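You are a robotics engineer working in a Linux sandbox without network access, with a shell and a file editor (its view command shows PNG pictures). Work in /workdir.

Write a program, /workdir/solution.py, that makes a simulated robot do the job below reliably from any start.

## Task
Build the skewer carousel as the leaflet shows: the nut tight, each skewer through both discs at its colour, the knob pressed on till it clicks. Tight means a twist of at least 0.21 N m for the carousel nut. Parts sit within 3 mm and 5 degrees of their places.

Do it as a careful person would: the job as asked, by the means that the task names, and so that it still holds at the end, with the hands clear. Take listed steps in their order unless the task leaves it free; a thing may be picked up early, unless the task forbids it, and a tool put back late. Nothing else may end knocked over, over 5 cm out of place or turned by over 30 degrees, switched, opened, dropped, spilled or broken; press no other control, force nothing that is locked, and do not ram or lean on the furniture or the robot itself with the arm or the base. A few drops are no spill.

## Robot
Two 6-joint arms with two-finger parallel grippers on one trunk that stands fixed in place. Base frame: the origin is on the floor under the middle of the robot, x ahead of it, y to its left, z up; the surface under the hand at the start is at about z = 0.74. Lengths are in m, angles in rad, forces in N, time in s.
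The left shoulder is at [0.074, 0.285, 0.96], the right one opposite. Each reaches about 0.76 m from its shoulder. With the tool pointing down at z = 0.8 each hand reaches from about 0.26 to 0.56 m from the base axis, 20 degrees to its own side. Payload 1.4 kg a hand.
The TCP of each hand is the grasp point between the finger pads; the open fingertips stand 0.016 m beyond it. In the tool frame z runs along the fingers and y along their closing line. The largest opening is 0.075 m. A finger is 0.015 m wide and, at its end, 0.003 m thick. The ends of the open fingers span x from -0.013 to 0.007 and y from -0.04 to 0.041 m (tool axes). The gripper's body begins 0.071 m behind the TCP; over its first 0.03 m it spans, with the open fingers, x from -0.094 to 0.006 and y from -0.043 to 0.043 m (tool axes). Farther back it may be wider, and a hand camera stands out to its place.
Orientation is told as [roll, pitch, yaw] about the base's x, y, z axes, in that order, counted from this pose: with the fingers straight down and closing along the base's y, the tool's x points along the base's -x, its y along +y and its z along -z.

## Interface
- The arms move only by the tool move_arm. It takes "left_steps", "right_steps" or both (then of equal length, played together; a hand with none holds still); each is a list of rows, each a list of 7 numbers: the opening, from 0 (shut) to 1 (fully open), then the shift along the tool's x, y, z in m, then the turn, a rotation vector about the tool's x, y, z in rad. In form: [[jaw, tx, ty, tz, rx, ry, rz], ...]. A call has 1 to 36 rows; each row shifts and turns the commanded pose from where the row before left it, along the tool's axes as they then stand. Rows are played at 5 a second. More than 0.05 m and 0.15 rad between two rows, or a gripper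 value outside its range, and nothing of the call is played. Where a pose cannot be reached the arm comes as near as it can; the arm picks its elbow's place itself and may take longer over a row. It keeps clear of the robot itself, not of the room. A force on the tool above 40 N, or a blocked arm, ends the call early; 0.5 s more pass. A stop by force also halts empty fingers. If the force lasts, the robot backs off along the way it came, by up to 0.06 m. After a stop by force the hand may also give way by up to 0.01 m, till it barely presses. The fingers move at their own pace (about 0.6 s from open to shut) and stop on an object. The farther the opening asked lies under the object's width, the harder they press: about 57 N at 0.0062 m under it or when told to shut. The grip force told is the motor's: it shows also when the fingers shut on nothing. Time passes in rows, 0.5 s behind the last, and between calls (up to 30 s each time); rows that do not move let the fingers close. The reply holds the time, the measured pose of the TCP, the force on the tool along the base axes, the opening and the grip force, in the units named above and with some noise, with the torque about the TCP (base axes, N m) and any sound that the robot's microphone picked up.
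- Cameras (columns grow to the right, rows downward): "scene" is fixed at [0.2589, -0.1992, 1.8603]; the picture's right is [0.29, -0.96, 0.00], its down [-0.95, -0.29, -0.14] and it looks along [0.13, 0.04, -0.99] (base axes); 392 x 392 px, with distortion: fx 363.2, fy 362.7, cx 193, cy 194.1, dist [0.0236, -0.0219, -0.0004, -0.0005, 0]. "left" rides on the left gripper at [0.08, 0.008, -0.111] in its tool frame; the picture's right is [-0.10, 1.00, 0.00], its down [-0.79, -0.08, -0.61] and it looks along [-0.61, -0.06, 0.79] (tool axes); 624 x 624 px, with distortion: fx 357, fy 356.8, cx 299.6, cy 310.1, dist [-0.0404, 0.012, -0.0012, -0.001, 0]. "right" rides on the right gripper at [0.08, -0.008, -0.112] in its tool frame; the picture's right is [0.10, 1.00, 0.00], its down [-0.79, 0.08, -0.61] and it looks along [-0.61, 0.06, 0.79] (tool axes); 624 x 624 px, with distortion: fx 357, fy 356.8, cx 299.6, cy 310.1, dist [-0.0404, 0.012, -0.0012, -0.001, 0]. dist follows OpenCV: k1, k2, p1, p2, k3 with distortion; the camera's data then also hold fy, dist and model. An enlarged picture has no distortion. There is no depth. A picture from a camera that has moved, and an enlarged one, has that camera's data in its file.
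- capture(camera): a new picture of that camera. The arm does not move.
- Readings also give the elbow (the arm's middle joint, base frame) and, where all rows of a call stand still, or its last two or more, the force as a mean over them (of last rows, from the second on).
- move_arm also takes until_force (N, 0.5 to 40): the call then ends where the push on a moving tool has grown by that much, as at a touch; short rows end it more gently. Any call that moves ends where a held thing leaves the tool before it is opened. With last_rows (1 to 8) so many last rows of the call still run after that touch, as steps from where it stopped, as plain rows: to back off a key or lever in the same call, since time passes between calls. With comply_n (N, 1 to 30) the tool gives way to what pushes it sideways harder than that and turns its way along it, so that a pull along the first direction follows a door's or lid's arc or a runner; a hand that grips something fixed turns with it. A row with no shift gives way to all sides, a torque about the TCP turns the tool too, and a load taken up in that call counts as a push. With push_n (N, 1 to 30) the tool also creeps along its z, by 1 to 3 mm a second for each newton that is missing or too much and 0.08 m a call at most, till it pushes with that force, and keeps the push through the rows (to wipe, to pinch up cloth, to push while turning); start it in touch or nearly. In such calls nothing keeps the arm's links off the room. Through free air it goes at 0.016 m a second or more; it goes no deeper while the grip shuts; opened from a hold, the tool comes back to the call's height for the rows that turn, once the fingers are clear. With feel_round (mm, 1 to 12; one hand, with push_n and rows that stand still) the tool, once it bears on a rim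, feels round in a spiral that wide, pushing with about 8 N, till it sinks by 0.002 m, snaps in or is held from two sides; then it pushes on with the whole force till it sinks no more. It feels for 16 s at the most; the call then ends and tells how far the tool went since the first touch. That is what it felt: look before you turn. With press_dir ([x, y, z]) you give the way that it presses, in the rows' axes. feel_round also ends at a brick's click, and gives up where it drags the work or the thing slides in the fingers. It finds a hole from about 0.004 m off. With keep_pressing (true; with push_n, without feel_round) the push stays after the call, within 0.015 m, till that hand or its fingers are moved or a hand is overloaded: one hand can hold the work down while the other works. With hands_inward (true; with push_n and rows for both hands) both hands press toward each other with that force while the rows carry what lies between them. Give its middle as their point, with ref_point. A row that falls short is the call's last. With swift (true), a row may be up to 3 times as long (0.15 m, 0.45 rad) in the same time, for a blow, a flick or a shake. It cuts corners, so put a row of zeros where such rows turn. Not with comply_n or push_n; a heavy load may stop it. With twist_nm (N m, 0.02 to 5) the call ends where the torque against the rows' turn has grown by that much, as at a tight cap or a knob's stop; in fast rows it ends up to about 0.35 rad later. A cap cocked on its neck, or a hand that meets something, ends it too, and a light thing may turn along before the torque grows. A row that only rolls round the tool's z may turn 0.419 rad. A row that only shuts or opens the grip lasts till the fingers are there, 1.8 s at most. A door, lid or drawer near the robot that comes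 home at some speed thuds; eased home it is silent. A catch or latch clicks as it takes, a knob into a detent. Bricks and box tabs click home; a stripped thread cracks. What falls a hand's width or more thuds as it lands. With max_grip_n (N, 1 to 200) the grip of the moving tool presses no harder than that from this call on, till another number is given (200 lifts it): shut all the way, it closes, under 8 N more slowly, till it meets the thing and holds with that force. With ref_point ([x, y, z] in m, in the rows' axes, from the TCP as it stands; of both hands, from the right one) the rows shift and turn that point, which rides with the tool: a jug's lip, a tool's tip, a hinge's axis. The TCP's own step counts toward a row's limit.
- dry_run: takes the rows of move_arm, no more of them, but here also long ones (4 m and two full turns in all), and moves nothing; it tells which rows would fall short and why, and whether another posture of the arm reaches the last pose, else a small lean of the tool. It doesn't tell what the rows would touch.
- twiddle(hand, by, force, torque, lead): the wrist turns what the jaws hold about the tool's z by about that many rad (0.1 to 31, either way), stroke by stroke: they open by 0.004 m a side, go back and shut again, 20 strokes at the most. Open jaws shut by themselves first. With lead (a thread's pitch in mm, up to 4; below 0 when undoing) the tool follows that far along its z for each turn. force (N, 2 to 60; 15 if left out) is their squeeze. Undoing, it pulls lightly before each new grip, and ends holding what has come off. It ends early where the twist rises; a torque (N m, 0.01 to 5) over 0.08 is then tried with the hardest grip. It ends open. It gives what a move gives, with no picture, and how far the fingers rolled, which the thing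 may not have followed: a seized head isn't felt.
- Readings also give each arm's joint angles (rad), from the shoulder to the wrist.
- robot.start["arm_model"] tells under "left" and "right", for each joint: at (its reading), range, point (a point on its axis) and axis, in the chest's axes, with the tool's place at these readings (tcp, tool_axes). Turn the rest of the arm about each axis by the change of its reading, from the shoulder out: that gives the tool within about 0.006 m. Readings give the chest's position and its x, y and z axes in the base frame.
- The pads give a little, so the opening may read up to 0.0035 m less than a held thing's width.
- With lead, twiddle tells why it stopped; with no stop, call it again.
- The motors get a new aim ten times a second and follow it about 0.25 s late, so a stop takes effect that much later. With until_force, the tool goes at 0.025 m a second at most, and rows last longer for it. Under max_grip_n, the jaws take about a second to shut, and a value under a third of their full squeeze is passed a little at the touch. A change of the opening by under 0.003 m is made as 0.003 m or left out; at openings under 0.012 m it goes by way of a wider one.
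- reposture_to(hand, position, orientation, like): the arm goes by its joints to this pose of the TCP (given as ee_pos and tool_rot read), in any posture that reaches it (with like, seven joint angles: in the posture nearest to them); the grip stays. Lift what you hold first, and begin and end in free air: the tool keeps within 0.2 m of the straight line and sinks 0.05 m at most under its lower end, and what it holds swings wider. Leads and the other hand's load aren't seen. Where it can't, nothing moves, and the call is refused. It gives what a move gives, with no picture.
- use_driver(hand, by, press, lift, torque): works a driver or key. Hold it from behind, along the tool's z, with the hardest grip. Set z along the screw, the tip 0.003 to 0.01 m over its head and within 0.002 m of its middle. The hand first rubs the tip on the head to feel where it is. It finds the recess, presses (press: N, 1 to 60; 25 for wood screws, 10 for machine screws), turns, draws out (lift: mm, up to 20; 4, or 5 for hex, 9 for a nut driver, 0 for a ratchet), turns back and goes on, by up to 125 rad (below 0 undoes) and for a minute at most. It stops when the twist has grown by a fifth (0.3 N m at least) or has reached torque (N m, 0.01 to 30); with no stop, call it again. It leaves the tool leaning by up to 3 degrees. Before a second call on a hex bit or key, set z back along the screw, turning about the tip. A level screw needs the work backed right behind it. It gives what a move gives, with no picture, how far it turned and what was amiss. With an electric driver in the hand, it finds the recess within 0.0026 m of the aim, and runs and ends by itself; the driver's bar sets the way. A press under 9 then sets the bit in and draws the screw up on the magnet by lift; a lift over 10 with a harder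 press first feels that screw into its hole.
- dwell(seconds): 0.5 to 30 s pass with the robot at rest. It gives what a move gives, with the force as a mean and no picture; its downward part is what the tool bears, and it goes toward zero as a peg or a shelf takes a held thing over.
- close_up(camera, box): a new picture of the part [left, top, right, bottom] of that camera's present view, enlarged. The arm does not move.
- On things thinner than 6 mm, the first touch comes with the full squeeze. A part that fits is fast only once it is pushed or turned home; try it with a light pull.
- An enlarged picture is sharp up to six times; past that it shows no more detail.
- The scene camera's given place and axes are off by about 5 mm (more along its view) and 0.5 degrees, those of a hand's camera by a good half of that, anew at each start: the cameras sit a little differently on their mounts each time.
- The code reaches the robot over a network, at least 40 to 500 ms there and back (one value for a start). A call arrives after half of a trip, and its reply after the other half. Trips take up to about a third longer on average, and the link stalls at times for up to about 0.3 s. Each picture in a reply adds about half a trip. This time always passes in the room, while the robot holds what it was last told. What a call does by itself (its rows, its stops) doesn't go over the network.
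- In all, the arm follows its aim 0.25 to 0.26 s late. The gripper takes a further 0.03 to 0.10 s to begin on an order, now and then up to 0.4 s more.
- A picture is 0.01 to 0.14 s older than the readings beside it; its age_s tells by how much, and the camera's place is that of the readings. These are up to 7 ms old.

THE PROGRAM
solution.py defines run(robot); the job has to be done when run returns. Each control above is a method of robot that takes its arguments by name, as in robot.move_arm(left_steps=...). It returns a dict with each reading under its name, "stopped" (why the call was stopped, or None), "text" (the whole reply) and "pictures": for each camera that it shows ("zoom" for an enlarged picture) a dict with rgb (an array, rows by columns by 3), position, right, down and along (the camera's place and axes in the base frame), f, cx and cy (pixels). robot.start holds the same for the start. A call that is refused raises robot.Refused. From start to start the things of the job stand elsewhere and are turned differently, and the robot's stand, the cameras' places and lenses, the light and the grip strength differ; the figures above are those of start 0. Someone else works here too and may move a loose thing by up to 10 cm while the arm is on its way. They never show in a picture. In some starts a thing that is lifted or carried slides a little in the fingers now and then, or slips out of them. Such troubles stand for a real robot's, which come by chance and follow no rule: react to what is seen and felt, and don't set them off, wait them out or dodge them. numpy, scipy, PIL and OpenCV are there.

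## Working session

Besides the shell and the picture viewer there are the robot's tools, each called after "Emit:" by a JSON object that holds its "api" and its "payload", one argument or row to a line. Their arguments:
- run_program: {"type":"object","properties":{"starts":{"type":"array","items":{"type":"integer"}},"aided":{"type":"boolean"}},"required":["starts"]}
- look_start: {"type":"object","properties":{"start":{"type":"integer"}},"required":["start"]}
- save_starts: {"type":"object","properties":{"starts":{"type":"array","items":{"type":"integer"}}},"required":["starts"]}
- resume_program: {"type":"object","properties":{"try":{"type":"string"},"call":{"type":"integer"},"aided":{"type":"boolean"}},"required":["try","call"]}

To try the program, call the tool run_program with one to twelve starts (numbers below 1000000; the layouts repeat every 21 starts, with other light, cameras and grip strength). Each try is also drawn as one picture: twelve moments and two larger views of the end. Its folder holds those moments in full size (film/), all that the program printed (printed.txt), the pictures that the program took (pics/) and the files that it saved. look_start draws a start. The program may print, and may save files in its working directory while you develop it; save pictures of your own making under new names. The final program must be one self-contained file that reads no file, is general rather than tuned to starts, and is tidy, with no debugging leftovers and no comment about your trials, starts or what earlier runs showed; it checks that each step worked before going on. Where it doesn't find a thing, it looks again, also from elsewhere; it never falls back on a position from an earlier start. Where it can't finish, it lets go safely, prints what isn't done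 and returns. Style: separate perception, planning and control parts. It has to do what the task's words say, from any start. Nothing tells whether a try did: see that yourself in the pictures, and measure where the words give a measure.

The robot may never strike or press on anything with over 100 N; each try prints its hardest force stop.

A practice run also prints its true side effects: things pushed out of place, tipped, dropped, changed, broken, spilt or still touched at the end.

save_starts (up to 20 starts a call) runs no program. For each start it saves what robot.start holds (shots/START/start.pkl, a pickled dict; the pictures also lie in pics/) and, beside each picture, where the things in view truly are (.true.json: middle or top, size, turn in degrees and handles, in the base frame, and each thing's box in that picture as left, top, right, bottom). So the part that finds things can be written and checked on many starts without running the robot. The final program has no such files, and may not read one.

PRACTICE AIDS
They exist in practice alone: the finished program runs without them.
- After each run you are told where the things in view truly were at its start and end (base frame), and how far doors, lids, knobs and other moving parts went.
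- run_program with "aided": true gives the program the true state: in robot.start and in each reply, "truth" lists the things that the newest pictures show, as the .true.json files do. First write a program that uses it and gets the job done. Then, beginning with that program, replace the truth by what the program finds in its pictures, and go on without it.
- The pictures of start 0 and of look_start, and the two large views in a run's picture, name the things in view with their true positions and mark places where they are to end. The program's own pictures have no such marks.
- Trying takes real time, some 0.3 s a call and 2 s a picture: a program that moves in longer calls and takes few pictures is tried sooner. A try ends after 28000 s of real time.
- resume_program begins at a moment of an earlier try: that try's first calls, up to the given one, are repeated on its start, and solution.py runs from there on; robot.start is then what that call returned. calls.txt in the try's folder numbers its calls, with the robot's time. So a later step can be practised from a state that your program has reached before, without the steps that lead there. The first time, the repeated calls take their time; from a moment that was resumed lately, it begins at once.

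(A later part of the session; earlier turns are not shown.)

View /workdir/pics/m.png

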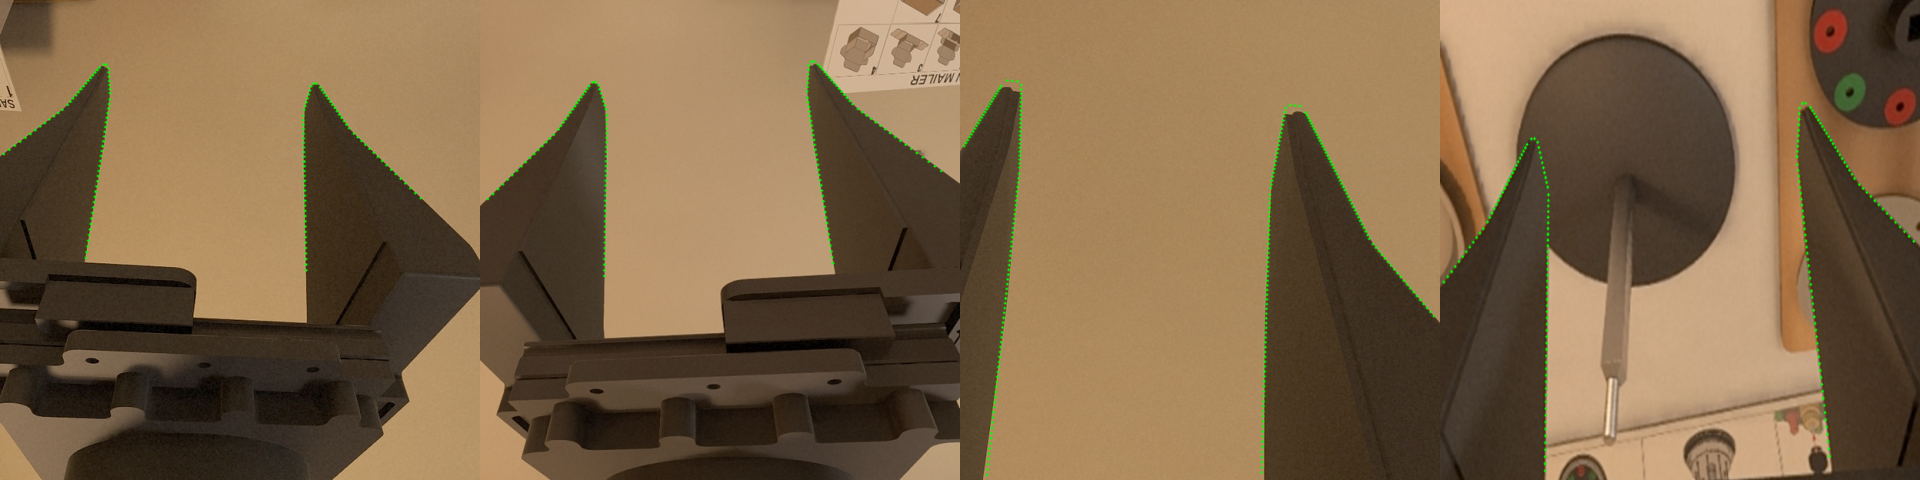

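```bash
cd /workdir; ls; ls src dev runs; wc -l src/*; cat src/a_geometry.py src/b_arm.py
```

```text
dev
pics
runs
shots
solution.py
src
start0
dev:
__pycache__
fingers.py
kinfit.py
kinfit2.py
lib.py
measure.py
measure2.py
mont.py
quick.py
viz.py

runs:
002_start1
003_start15
004_start15
005_start15
006_start15
007_start4
008_start3
008_start9
010_start15
011_start3

src:
a_geometry.py
b_arm.py
c_fit.py
d_parts.py
  108 src/a_geometry.py
   74 src/b_arm.py
  285 src/c_fit.py
   36 src/d_parts.py
  503 total
import math
import time

import cv2
import numpy as np
from scipy.spatial import ConvexHull
from scipy.spatial.transform import Rotation

# ======================================================================================
# Geometry: poses are 4 x 4 matrices, lengths are metres, angles are radians
# ======================================================================================

MM = 0.001
DEG = math.pi / 180
UP = np.array([0.0, 0.0, 1.0])
FINGERS_DOWN = np.diag([-1.0, 1.0, -1.0])
norm = np.linalg.norm


def unit(v):
    v = np.asarray(v, float)
    return v / np.maximum(norm(v, axis=-1, keepdims=True), 1e-12)


def turn(vector):
    """Rotation matrix of a rotation vector."""
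    return cv2.Rodrigues(np.asarray(vector, float))[0]


def turn_vector(R):
    return Rotation.from_matrix(R).as_rotvec()


def rot_x(a):
    return turn([a, 0, 0])


def rot_y(a):
    return turn([0, a, 0])


def rot_z(a):
    return turn([0, 0, a])


def turn_onto(a, b):
    """The smallest rotation that takes direction a to direction b."""
    axis = np.cross(a, b)
    return turn(unit(axis) * math.atan2(norm(axis), np.dot(a, b)))


def pose(R=np.eye(3), p=(0, 0, 0)):
    T = np.eye(4)
    T[:3, :3], T[:3, 3] = R, p
    return T


def shift(x=0.0, y=0.0, z=0.0):
    return pose(p=(x, y, z))


def inverse(T):
    return pose(T[:3, :3].T, -T[:3, :3].T @ T[:3, 3])


def apply(T, points):
    return np.asarray(points, float) @ T[:3, :3].T + T[:3, 3]


def twist(d):
    """Pose of a small motion (shift, rotation vector)."""
    return pose(turn(d[3:]), d[:3])


def difference(A, B):
    """Shift and rotation vector that lead from pose A to pose B, in A's axes."""
    D = inverse(A) @ B
    return np.r_[D[:3, 3], turn_vector(D[:3, :3])]


def blend(A, B, share):
    return A @ twist(difference(A, B) * share)


def wrap(a, period=2 * math.pi):
    return (a + period / 2) % period - period / 2


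def heading(v):
    return math.atan2(v[1], v[0])


def tilt_of(T):
    return math.acos(np.clip(T[2, 2], -1, 1))


def yaw_of(T):
    """Turn about the vertical that is left once the pose's z axis is set upright."""
    return heading((turn_onto(T[:3, 2], UP) @ T[:3, :3])[:, 0])


def upright(p, yaw=0.0):
    return pose(rot_z(yaw), p)


def tool_pose(p, yaw=0.0, lean=0.0):
    """Tool with a level closing line; the fingers lean from straight down toward the heading yaw."""
    return pose(rot_z(yaw) @ rot_y(-lean) @ FINGERS_DOWN, p)


# ======================================================================================
# The arm's kinematics
# ======================================================================================

def about(axis, angles):
    """Rotation matrices about a base axis (0, 1 or 2), one for each angle."""
    R = np.zeros(np.shape(angles) + (3, 3))
    i, j = (axis + 1) % 3, (axis + 2) % 3
    R[..., axis, axis] = 1
    R[..., i, i] = R[..., j, j] = np.cos(angles)
    R[..., j, i], R[..., i, j] = np.sin(angles), -np.sin(angles)
    return R


class Linkage:
    """Closed-form kinematics. Joints: swing, shoulder, elbow, wrist pitch, wrist swing, roll."""

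    def __init__(self, start, side):
        model = start['arm_model'][side]
        point = np.array(model['point']) + start['chest position']
        upper, fore, hinge = point[3] - point[1], point[4] - point[3], unit(model['axis'][5])
        wrist = point[5] + hinge * np.dot(point[4] - point[5], hinge)
        self.base = np.r_[point[0, :2], point[1, 2]]
        self.shoulder, self.upper, self.fore = norm(point[1] - self.base), norm(upper), norm(fore)
        self.crank = model['at'][3] - math.acos(np.dot(unit(upper), unit(fore)))
        self.neck = norm(wrist - point[4])
        self.reach = np.array(model['tool_axes']) @ (np.add(model['tcp'], start['chest position']) - wrist)
        ranges = np.array(model['range'])
        self.limits = np.array([(-2.0, 2.0), ranges[1], (self.crank + 0.2, ranges[3, 1]), ranges[4],
                                (-1.3, 1.3), ranges[6]])

    def joints(self, T):
        """Joint angles for one or many tool poses; NaN beyond the arm's length."""
        R = T[..., :3, :3]
        wrist = T[..., :3, 3] - R @ self.reach - self.base
        swing = np.arctan2(wrist[..., 1], wrist[..., 0])
        local = about(2, -swing) @ R @ FINGERS_DOWN
        pitch = np.arctan2(local[..., 0, 2], local[..., 2, 2])
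        out = np.hypot(wrist[..., 0], wrist[..., 1]) + self.neck * np.sin(pitch) - self.shoulder
        up = wrist[..., 2] + self.neck * np.cos(pitch)
        a, b, d = self.upper, self.fore, np.hypot(out, up)
        with np.errstate(invalid='ignore'):
            shoulder = np.arctan2(out, up) - np.arccos((a * a + d * d - b * b) / (2 * a * d))
            elbow = np.arccos((d * d - a * a - b * b) / (2 * a * b)) + self.crank
        return np.stack([swing, shoulder, elbow, pitch + math.pi - shoulder - elbow,
                         -np.arcsin(np.clip(local[..., 1, 2], -1, 1)),
                         np.arctan2(local[..., 1, 0], local[..., 1, 1])], -1)

    def frames(self, q):
        """Tool pose, and a point on each joint's axis with that axis, for one or many sets of angles."""
        q = np.asarray(q, float)
        plane = about(2, q[..., 0])
        shoulder = self.base + self.shoulder * plane[..., 0]
        elbow = shoulder + self.upper * (plane @ about(1, q[..., 1]))[..., 2]
        knuckle = elbow + self.fore * (plane @ about(1, q[..., 1] + q[..., 2] - self.crank))[..., 2]
        pitched = plane @ about(1, q[..., 1:4].sum(-1) - math.pi)
        wrist = knuckle - self.neck * pitched[..., 2]
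        swung = pitched @ about(0, q[..., 4])
        T = np.zeros(q.shape[:-1] + (4, 4))
        T[..., :3, :3] = swung @ about(2, q[..., 5]) @ FINGERS_DOWN
        T[..., :3, 3], T[..., 3, 3] = wrist + T[..., :3, :3] @ self.reach, 1
        points = np.stack([self.base + 0 * wrist, shoulder, elbow, knuckle, wrist, wrist], -2)
        axes = np.stack([plane[..., 2]] + 3 * [plane[..., 1]] + [pitched[..., 0], swung[..., 2]], -2)
        return T, points, axes

    def tool(self, q):
        return self.frames(q)[0]

    def margin(self, q):
        """How far the angles stay from the joints' ends; negative where they cannot be taken."""
        room = np.minimum(q - self.limits[:, 0], self.limits[:, 1] - q).min(-1)
        return np.nan_to_num(room, nan=-1.0)
```

```bash
cd /workdir; cat src/c_fit.py src/d_parts.py; cat dev/quick.py dev/viz.py dev/mont.py
```

```text
# ======================================================================================
# Perception: outlines of shapes, and fitting them to pictures
# ======================================================================================

class Shape:
    """A body of revolution about z, with further edges.

    profile: (radius, height, flags) rows from the bottom up; 'e' marks a circular edge, 'c' a circle that
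    shows only as part of the contour, 's' a wall (up to the next row) whose silhouette shows.
    lines: straight edges. spots: level circles (x, y, z, radius). bar: a square bar, as (half width,
    height) rows.
    """

    def __init__(self, profile, lines=(), spots=(), bar=()):
        rows = [(r * MM, z * MM, flags) for r, z, flags in profile]
        pairs = list(zip(rows, rows[1:]))
        self.circles = [(0, 0, z, r) for r, z, flags in rows if 'e' in flags]
        self.circles += [tuple(np.array(s) * MM) for s in spots]
        self.walls = [(a[0], a[1], b[0], b[1]) for a, b in pairs if 's' in a[2]]
        self.skin = np.array([(a[0], a[1], b[0], b[1]) for a, b in pairs])
        self.bends = [(a, b, c) for a, b, c in zip(rows, rows[1:], rows[2:]) if 'c' in b[2]]
        self.lines = [np.array(l, float) * MM for l in lines]
        self.bar = [(w * MM, z * MM) for w, z in bar]
        self.radius = max(r for r, _, _ in rows)
        self.height = max(z for _, z, _ in rows)

    def segments(self, eye):
        """Straight edges and silhouettes as seen from eye."""
        found = list(self.lines)
        rho, towards = math.hypot(eye[0], eye[1]), heading(eye)
        for r0, z0, r1, z1 in self.walls:
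            r_at_eye = r0 + (r1 - r0) * (eye[2] - z0) / (z1 - z0)
            if abs(r_at_eye) < rho:
                for side in (-1, 1):
                    a = towards + side * math.acos(r_at_eye / rho)
                    c, s = math.cos(a), math.sin(a)
                    found.append(np.array([[r0 * c, r0 * s, z0], [r1 * c, r1 * s, z1]]))
        for (w0, z0), (w1, z1) in zip(self.bar, self.bar[1:]):
            w_at_eye = w0 + (w1 - w0) * (eye[2] - z0) / (z1 - z0)
            for sx, sy in ((1, 1), (-1, 1), (-1, -1), (1, -1)):
                if max(sx * eye[0], sy * eye[1]) > w_at_eye:
                    found.append(np.array([[sx * w0, sy * w0, z0], [sx * w1, sy * w1, z1]]))
                nx, ny = (sx + sy) / 2, (sy - sx) / 2
                if nx * eye[0] + ny * eye[1] > w_at_eye:
                    found.append(np.array([[sx * w1, sy * w1, z1], [sy * w1, -sx * w1, z1]]))
        return found

    def outline(self, eye, spacing):
        """Points on all edges, their tangents, and the number of the edge that each lies on."""
        points, tangents = [], []
        for x, y, z, r in self.circles:
            a = np.linspace(0, 2 * math.pi, max(10, int(2 * math.pi * r / spacing)), endpoint=False)
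            points.append(np.stack([x + r * np.cos(a), y + r * np.sin(a), z + 0 * a], 1))
            tangents.append(np.stack([-np.sin(a), np.cos(a), 0 * a], 1))
        for (r0, z0, _), (r, z, _), (r1, z1, _) in self.bends:
            a = np.linspace(0, 2 * math.pi, max(10, int(2 * math.pi * r / spacing)), endpoint=False)
            out, above = eye[0] * np.cos(a) + eye[1] * np.sin(a) - r, eye[2] - z
            a = a[((z - z0) * out > (r - r0) * above) != ((z1 - z) * out > (r1 - r) * above)]
            points.append(np.stack([r * np.cos(a), r * np.sin(a), z + 0 * a], 1))
            tangents.append(np.stack([-np.sin(a), np.cos(a), 0 * a], 1))
        for a, b in self.segments(eye):
            n = max(2, int(norm(b - a) / spacing))
            points.append(a + (b - a) * ((np.arange(n) + 0.75) / (n + 0.5))[:, None])
            tangents.append(np.tile(unit(b - a), (n, 1)))
        edge = np.concatenate([np.full(len(p), i) for i, p in enumerate(points)])
        return np.concatenate(points), np.concatenate(tangents), edge

    def hides(self, points, eye):
        """Which of the points the body hides from eye."""
        ray = eye - points
        length = norm(ray, axis=1)[:, None]
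        ray = ray / length
        x, y, z = (points[:, i:i + 1] for i in range(3))
        dx, dy, dz = (ray[:, i:i + 1] for i in range(3))
        r0, z0, r1, z1 = self.skin.T
        level = np.abs(z1 - z0) < 1e-7
        slope = (r1 - r0) / np.where(level, 1, z1 - z0)
        r = r0 + slope * (z - z0)
        a, b = dx * dx + dy * dy - (slope * dz) ** 2, x * dx + y * dy - r * slope * dz
        c = x * x + y * y - r * r
        with np.errstate(invalid='ignore', divide='ignore'):
            t = (z0 - z) / dz
            reach = np.hypot(x + t * dx, y + t * dy)
            hit = level & (t > MM) & (t < length) & ((reach - r0) * (reach - r1) < 0)
            for sign in (-1, 1):
                t = (-b + sign * np.sqrt(b * b - a * c)) / a
                hit |= ~level & (t > MM) & (t < length) & ((z + t * dz - z0) * (z + t * dz - z1) < 0)
        return hit.any(1)


class Block:
    """A convex body given by its corners; it only serves to hide things."""

    def __init__(self, corners):
        self.planes = ConvexHull(np.array(corners, float)).equations

    def hides(self, points, eye):
        start = points @ self.planes[:, :3].T + self.planes[:, 3]
        rate = (eye - points) @ self.planes[:, :3].T
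        t = -start / np.where(np.abs(rate) < 1e-12, 1e-12, rate)
        enter = np.where(rate < 0, t, 0).max(1)
        leave = np.where(rate < 0, 1, t).min(1)
        return enter < leave


class Picture:
    """An undistorted picture with its pinhole camera, and the camera's pose as the robot reads it."""

    def __init__(self, data):
        self.rgb = data['rgb']
        self.f, self.centre = float(data['f']), np.array([data['cx'], data['cy']], float)
        u, _, v = np.linalg.svd(np.array([data['right'], data['down'], data['along']], float).T)
        self.camera = pose(u @ v, data['position'])
        self.size = np.array(self.rgb.shape[1::-1])
        self._tones = {}

    def tones(self, blur):
        """The picture on a logarithmic scale, so that edges in shade count as edges in light do."""
        if blur not in self._tones:
            smooth = cv2.GaussianBlur(self.rgb.astype(np.float32), (0, 0), blur)
            self._tones[blur] = np.log(smooth + 16)
        return self._tones[blur]

    def project(self, X):
        X = np.asarray(X, float)
        return X[..., :2] / np.maximum(X[..., 2:], 1e-6) * self.f + self.centre

    def ray(self, pixel):
        xy = (np.asarray(pixel, float) - self.centre) / self.f
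        return unit(np.concatenate([xy, np.ones_like(xy[..., :1])], -1))

    def inside(self, pixels, margin=0):
        return ((pixels >= margin) & (pixels <= self.size - 1 - margin)).all(-1)

    def colours(self, pixels):
        pixels = np.asarray(pixels, np.float32).reshape(1, -1, 2)
        return np.exp(cv2.remap(self.tones(1.0), pixels, None, cv2.INTER_LINEAR,
                                borderMode=cv2.BORDER_REPLICATE)[0]) - 16


def hidden(X, screens):
    """Which camera-frame points lie behind one of the screens, given as (body, pose in the camera)."""
    covered = np.zeros(len(X), bool)
    for body, T in screens:
        back = inverse(T)
        covered |= body.hides(apply(back, X), back[:3, 3])
    return covered


class Outline:
    """The visible edge points of a shape at pose T (camera frame) in a picture."""

    def __init__(self, picture, shape, T, screens=(), pitch=7.0):
        eye = inverse(T)[:3, 3]
        distance = norm(eye - [0, 0, shape.height / 2])
        P, D, edge = shape.outline(eye, pitch * distance / picture.f)
        X = apply(T, P)
        keep = (X[:, 2] > 0.02) & picture.inside(picture.project(X), 4)
        keep[keep] = ~(shape.hides(P[keep], eye) | hidden(X[keep], screens))
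        self.points, self.edge, X, D = P[keep], edge[keep], X[keep], D[keep] @ T[:3, :3].T
        self.pixels = picture.project(X)
        slant = X[:, :2] / X[:, 2:]
        along = D[:, :2] - slant * D[:, 2:]
        self.weight = np.clip(norm(along, axis=1), 0.15, 1.0)
        self.tangent = unit(along)
        self.normal = self.tangent[:, ::-1] * [-1, 1]
        rate = np.c_[self.normal, -(self.normal * slant).sum(1)] * (picture.f / X[:, 2:]) @ T[:3, :3]
        self.jacobian = np.c_[rate, np.cross(self.points, rate)]

    def responses(self, picture, reach):
        """Offsets along the normals, and how clearly the picture has an edge at each of them."""
        stride = max(1.0, reach / 16)
        steps = np.arange(-int(reach / stride) - 2, int(reach / stride) + 3) * stride
        tones = picture.tones(round(max(1.0, 0.8 * stride), 1))
        lanes = []
        for lane in (-2.5, 0.0, 2.5):
            at = (self.pixels + lane * self.tangent)[:, None] + steps[:, None] * self.normal[:, None]
            lanes.append(cv2.remap(tones, at.astype(np.float32), None, cv2.INTER_LINEAR,
                                   borderMode=cv2.BORDER_REPLICATE))
        mean = sum(lanes) / 3
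        across = norm(mean[:, 2:] - mean[:, :-2], axis=2) / (2 * stride)
        along = norm(lanes[2] - lanes[0], axis=2)[:, 1:-1] / 5
        low, mid, high = across[:, :-2], across[:, 1:-1], across[:, 2:]
        peak = (mid >= low) & (mid > high)
        offsets = steps[2:-2] + stride * np.where(peak, (high - low) / (2 * (2 * mid - low - high) + 1e-9), 0)
        grain = 2.5 * np.median(along) + 0.004 / stride
        clarity = peak * mid ** 2 / (mid ** 2 + grain ** 2 + (3 * along[:, 1:-1]) ** 2)
        return offsets, clarity ** 2


class Fit:
    """A fitted pose (camera frame), the share of the outline that lies on edges, and its covariance."""

    def __init__(self, T, score, covariance=None):
        self.T, self.score, self.covariance = T, score, covariance


def spread(shift_sigma, tilt_sigma, yaw_sigma=None):
    """Information matrix of a guess with these uncertainties, in the shape's own axes."""
    shifts = np.broadcast_to(shift_sigma, 3)
    return np.diag(np.r_[shifts, tilt_sigma, tilt_sigma, yaw_sigma or tilt_sigma] ** -2.0)


def fit_shape(pictures, shape, T, information, screens=(), reaches=(12, 6, 3), guess=None):
    """Moves the pose until the shape's outline lies on the edges of pictures taken from one place."""
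    guess = T if guess is None else guess
    score, normal = 0.0, information
    for reach in reaches:
        outlines = [(p, Outline(p, shape, T, screens)) for p in pictures]
        outlines = [(o, *o.responses(p, reach)) for p, o in outlines if len(o.points)]
        if sum(len(o.points) for o, _, _ in outlines) < 12:
            return Fit(T, 0.0)
        J = np.concatenate([o.jacobian for o, _, _ in outlines])
        weight = np.concatenate([o.weight for o, _, _ in outlines])
        offsets, clarity = (np.concatenate([o[i] for o in outlines]) for i in (1, 2))
        away, d = difference(guess, T), np.zeros(6)
        for sigma in np.geomspace(max(0.55 * reach, 1.2), max(0.2 * reach, 0.9), 6):
            miss = offsets - (J @ d)[:, None]
            match = clarity * np.exp(-0.5 * (miss / sigma) ** 2)
            w = weight / (match.sum(1) + 0.15) / (2 * sigma) ** 2
            normal = J.T @ (J * (w * match.sum(1))[:, None]) + information
            d = d + np.linalg.solve(normal, J.T @ (w * (match * miss).sum(1)) - information @ (away + d))
        miss = offsets - (J @ d)[:, None]
        score = float(np.average((clarity * np.exp(-0.5 * (miss / 1.5) ** 2)).max(1), weights=weight))
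        T = T @ twist(d)
    return Fit(T, score, np.linalg.inv(normal))


class EdgeMap:
    """A small copy of a picture that tells, for each of several directions, where such edges run."""

    DIRECTIONS = 12

    def __init__(self, picture, scale):
        self.scale = scale
        small = cv2.resize(picture.tones(1.0), None, fx=1 / scale, fy=1 / scale, interpolation=cv2.INTER_AREA)
        gx, gy = (cv2.Scharr(small, -1, *d) / 32 for d in ((1, 0), (0, 1)))
        xx, yy, xy = (gx * gx).sum(2), (gy * gy).sum(2), (gx * gy).sum(2)
        energy = xx + yy
        clarity = energy / (energy + 6 * np.median(energy) + 0.015 ** 2)
        slope = 0.5 * np.arctan2(2 * xy, xx - yy)
        self.maps = []
        for k in range(self.DIRECTIONS):
            match = (clarity * np.cos(slope - k * math.pi / self.DIRECTIONS) ** 12).astype(np.float32)
            match = cv2.GaussianBlur(cv2.dilate(match, np.ones((2, 2))), (0, 0), 0.8)
            self.maps.append(match - 0.5 * cv2.blur(match, (15, 15)))
        self.maps = np.array(self.maps)

    def scores(self, outline, reach):
        """Match of the outline for every shift of it by up to reach pixels."""
        n = int(reach / self.scale) + 1
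        padded = np.pad(self.maps, ((0, 0), (n, n + 2), (n, n + 2)))
        cells = np.rint((outline.pixels + 0.5) / self.scale).astype(int)
        angles = np.arctan2(outline.normal[:, 1], outline.normal[:, 0])
        layers = np.rint(angles / math.pi * self.DIRECTIONS).astype(int) % self.DIRECTIONS
        total = np.zeros((2 * n + 1, 2 * n + 1), np.float32)
        for (u, v), k, w in zip(cells, layers, outline.weight):
            total += np.float32(w) * padded[k, v:v + 2 * n + 1, u:u + 2 * n + 1]
        return total / max(outline.weight.sum(), 1e-6), n


def search_shape(pictures, shape, guesses, slack, information, screens=(), tries=4):
    """Fits of the shape, best first, near the guessed poses; slack is how far aside it may lie."""
    picture = pictures[0]
    middle = np.array([0, 0, shape.height / 2])
    pixels_per_metre = picture.f / norm(apply(guesses[0], middle))
    scale = float(np.clip(pixels_per_metre * shape.radius / 22, 1.5, 4.0))
    edges, starts = EdgeMap(picture, scale), []
    for T in guesses:
        outline = Outline(picture, shape, T, screens, pitch=3.5 * scale)
        if len(outline.points) < 10:
            continue
        scores, n = edges.scores(outline, slack * pixels_per_metre)
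        at = picture.project(apply(T, middle))
        for _ in range(2):
            v, u = np.unravel_index(scores.argmax(), scores.shape)
            swing = turn_onto(picture.ray(at), picture.ray(at + (np.array([u, v]) - n) * scale))
            starts.append((scores[v, u], pose(swing) @ T))
            scores[max(0, v - 4):v + 5, max(0, u - 4):u + 5] = -1
    starts.sort(key=lambda s: -s[0])
    reaches = (4 * scale, 2.5 * scale, 1.5 * scale + 1, 3)
    fits = [fit_shape(pictures, shape, T, information, screens, reaches) for _, T in starts[:tries]]
    return sorted(fits, key=lambda f: -f.score) or [Fit(guesses[0], 0.0)]


# ======================================================================================
# The parts (profiles in millimetres; origin under the middle, square holes along x and y)
# ======================================================================================

def square(z, half=7.0):
    corners = [(half, half, z), (-half, half, z), (-half, -half, z), (half, -half, z)]
    return [(corners[i], corners[i - 1]) for i in range(4)]


def eight_holes(z, radius):
    return [(56 * math.cos(k * math.pi / 4), 56 * math.sin(k * math.pi / 4), z, radius) for k in range(8)]


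def sleeve(radius, height):
    return Shape([(0, 0, ''), (radius, 0, 'es'), (radius, height, 'e'), (0, height, '')],
                 square(height) + square(0))


def disc(spots):
    return Shape([(0, 0, ''), (70, 0, 'e'), (70, 4, 'e'), (16, 4, 'es'), (16, 20, 'e'), (0, 20, '')],
                 square(20), spots)


FOOT = Shape([(0, 0, ''), (94, 0, 'e'), (94, 8, 'e'), (6.4, 8, ''), (6.4, 153.2, ''), (3.8, 160, 's'),
              (3.8, 188.3, ''), (2.9, 189.8, 'e'), (0, 189.8, '')], bar=[(6.75, 8), (6.75, 153.2), (4.1, 159.9)])
PAN = Shape([(0, 0, ''), (71, 0, ''), (83, 14.5, ''), (83, 16, 'e'), (77.8, 16, 'e'), (69, 3, 'e'), (16, 3, 'es'),
             (16, 20, 'e'), (0, 20, '')], square(20))
SHORT_SPACER, LONG_SPACER, COLLAR = sleeve(15, 16), sleeve(14, 60), sleeve(18, 14)
SILVER_DISC = disc(eight_holes(4, 4.25))
BLACK_DISC = disc(eight_holes(4.4, 3.0) + eight_holes(4.4, 11.6))
NUT = Shape([(0, 0, ''), (13.6, 0, 'e'), (14.7, 1.2, 'cs'), (14.7, 13.8, 'c'), (13.6, 15, 'e'), (0, 15, '')],
            spots=[(0, 0, 15, 4.15), (0, 0, 0, 4.15)])
KNOB = Shape([(0, 0, ''), (9, 0, 'es'), (9, 8, 'es'), (14, 10.3, 'cs'), (15, 11.6, 'cs'), (15, 21.2, 'cs'),
              (13.6, 23.2, 'cs'), (11, 24, 'c'), (0, 24, '')], spots=[(0, 0, 0, 4.1)])
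import sys,pickle; sys.path.insert(0,'/workdir/dev')
from viz import *
load_src('a_geometry','b_arm','c_fit','d_parts',g=globals())
np.set_printoptions(precision=1,suppress=True,linewidth=200)
def read_pose(r,h): return pose(Rotation.from_euler('xyz',r[h+'_tool_rot']).as_matrix()@FINGERS_DOWN,r[h+'_ee_pos'])
class A:
    def __init__(s,robot,h):
        s.robot=robot; s.h=h; s.k=Linkage(robot.start,h); s.last=robot.start; s.cmd=s.T; s.jaw=robot.start[h+'_finger_gap']/0.075 if robot.start[h+'_grasp_force']<1 else 0; s.jaw=min(s.jaw,1)
    T=property(lambda s:read_pose(s.last,s.h)); q=property(lambda s:s.k.joints(s.T)); F=property(lambda s:np.array(s.last.get(s.h+'_mean force',s.last[s.h+'_ft_force'])))
    def play(s,P,**kw):
        for i in range(0,len(P),36):
            rows=[]
            for B in P[i:i+36]: rows.append([float(s.jaw),*map(float,difference(s.cmd,B))]); s.cmd=B
            s.last=s.robot.move_arm(**{s.h+'_steps':rows},**kw)
            if s.last['stopped']: print('STOPPED',s.last['stopped']); break
        return s.last
    def line(s,G,step=0.03,rot=0.1,still=0,**kw):
        d=difference(s.cmd,G); n=max(1,int(np.ceil(max(norm(d[:3])/step,norm(d[3:])/rot))))
        return s.play([blend(s.cmd,G,k/n) for k in range(1,n+1)]+[G]*still,**kw)
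    def joint(s,G,still=0):
        q0=s.k.joints(s.cmd); q1=s.k.joints(G); assert s.k.margin(q1)>0,q1
        n=1
        while True:
            P=s.k.tool(np.linspace(q0,q1,n+1)); D=np.array([difference(a,b) for a,b in zip(P,P[1:])])
            if norm(D[:,:3],axis=1).max()<.035 and norm(D[:,3:],axis=1).max()<.12: break
            n+=1
        return s.play(list(P[1:])+[P[-1]]*still)
import json,glob,cv2,numpy as np,os
def load_src(*names,g=None):
    g={} if g is None else g
    for n in names: exec(compile(open('/workdir/src/'+n+'.py').read(),n,'exec'),g)
    return g
def rundir(d):
    return sorted(glob.glob('/workdir/runs/*'),key=os.path.getmtime)[-1] if d=='-' else glob.glob('/workdir/runs/'+d+'*')[0]
def picdata(run,n):
    f=glob.glob(rundir(run)+'/pics/%03d_*.png'%n)[0]
    d=json.load(open(f[:-4]+'.json')); d['rgb']=cv2.imread(f)[:,:,::-1].copy(); return d
def draw(im,pix,col=(0,255,0),k=1):
    for p in pix: cv2.circle(im,(int(p[0]*16*k+8*(k-1)),int(p[1]*16*k+8*(k-1))),18,col,-1,cv2.LINE_AA,4)
    return im
def bright(rgb): return (255*(rgb[:,:,::-1]/255.)**0.7).astype(np.uint8).copy()
import sys,glob,cv2,numpy as np,os
def last(): return sorted(glob.glob('/workdir/runs/*'),key=os.path.getmtime)[-1]
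def mont(files,out,cols=3,size=520):
    ims=[]
    for f in files:
        im=cv2.imread(f) if isinstance(f,str) else f
        im=cv2.resize(im,(size,size),interpolation=cv2.INTER_AREA)
        if isinstance(f,str): cv2.putText(im,os.path.basename(f)[:-4],(4,16),0,0.55,(255,255,0),1)
        ims.append(im)
    while len(ims)%cols: ims.append(np.zeros_like(ims[0]))
    cv2.imwrite(out,np.vstack([np.hstack(ims[i:i+cols]) for i in range(0,len(ims),cols)]))
if __name__=='__main__':
    d=sys.argv[1]; d=last() if d=='-' else glob.glob('/workdir/runs/'+d+'*')[0]
    fs=sorted(glob.glob(d+'/pics/'+sys.argv[2]+'.png'))
    if len(sys.argv)>5: fs=eval('fs['+sys.argv[5]+']')
    print(len(fs)); mont(fs,'/workdir/pics/m.png',int(sys.argv[3]),int(sys.argv[4]))
```

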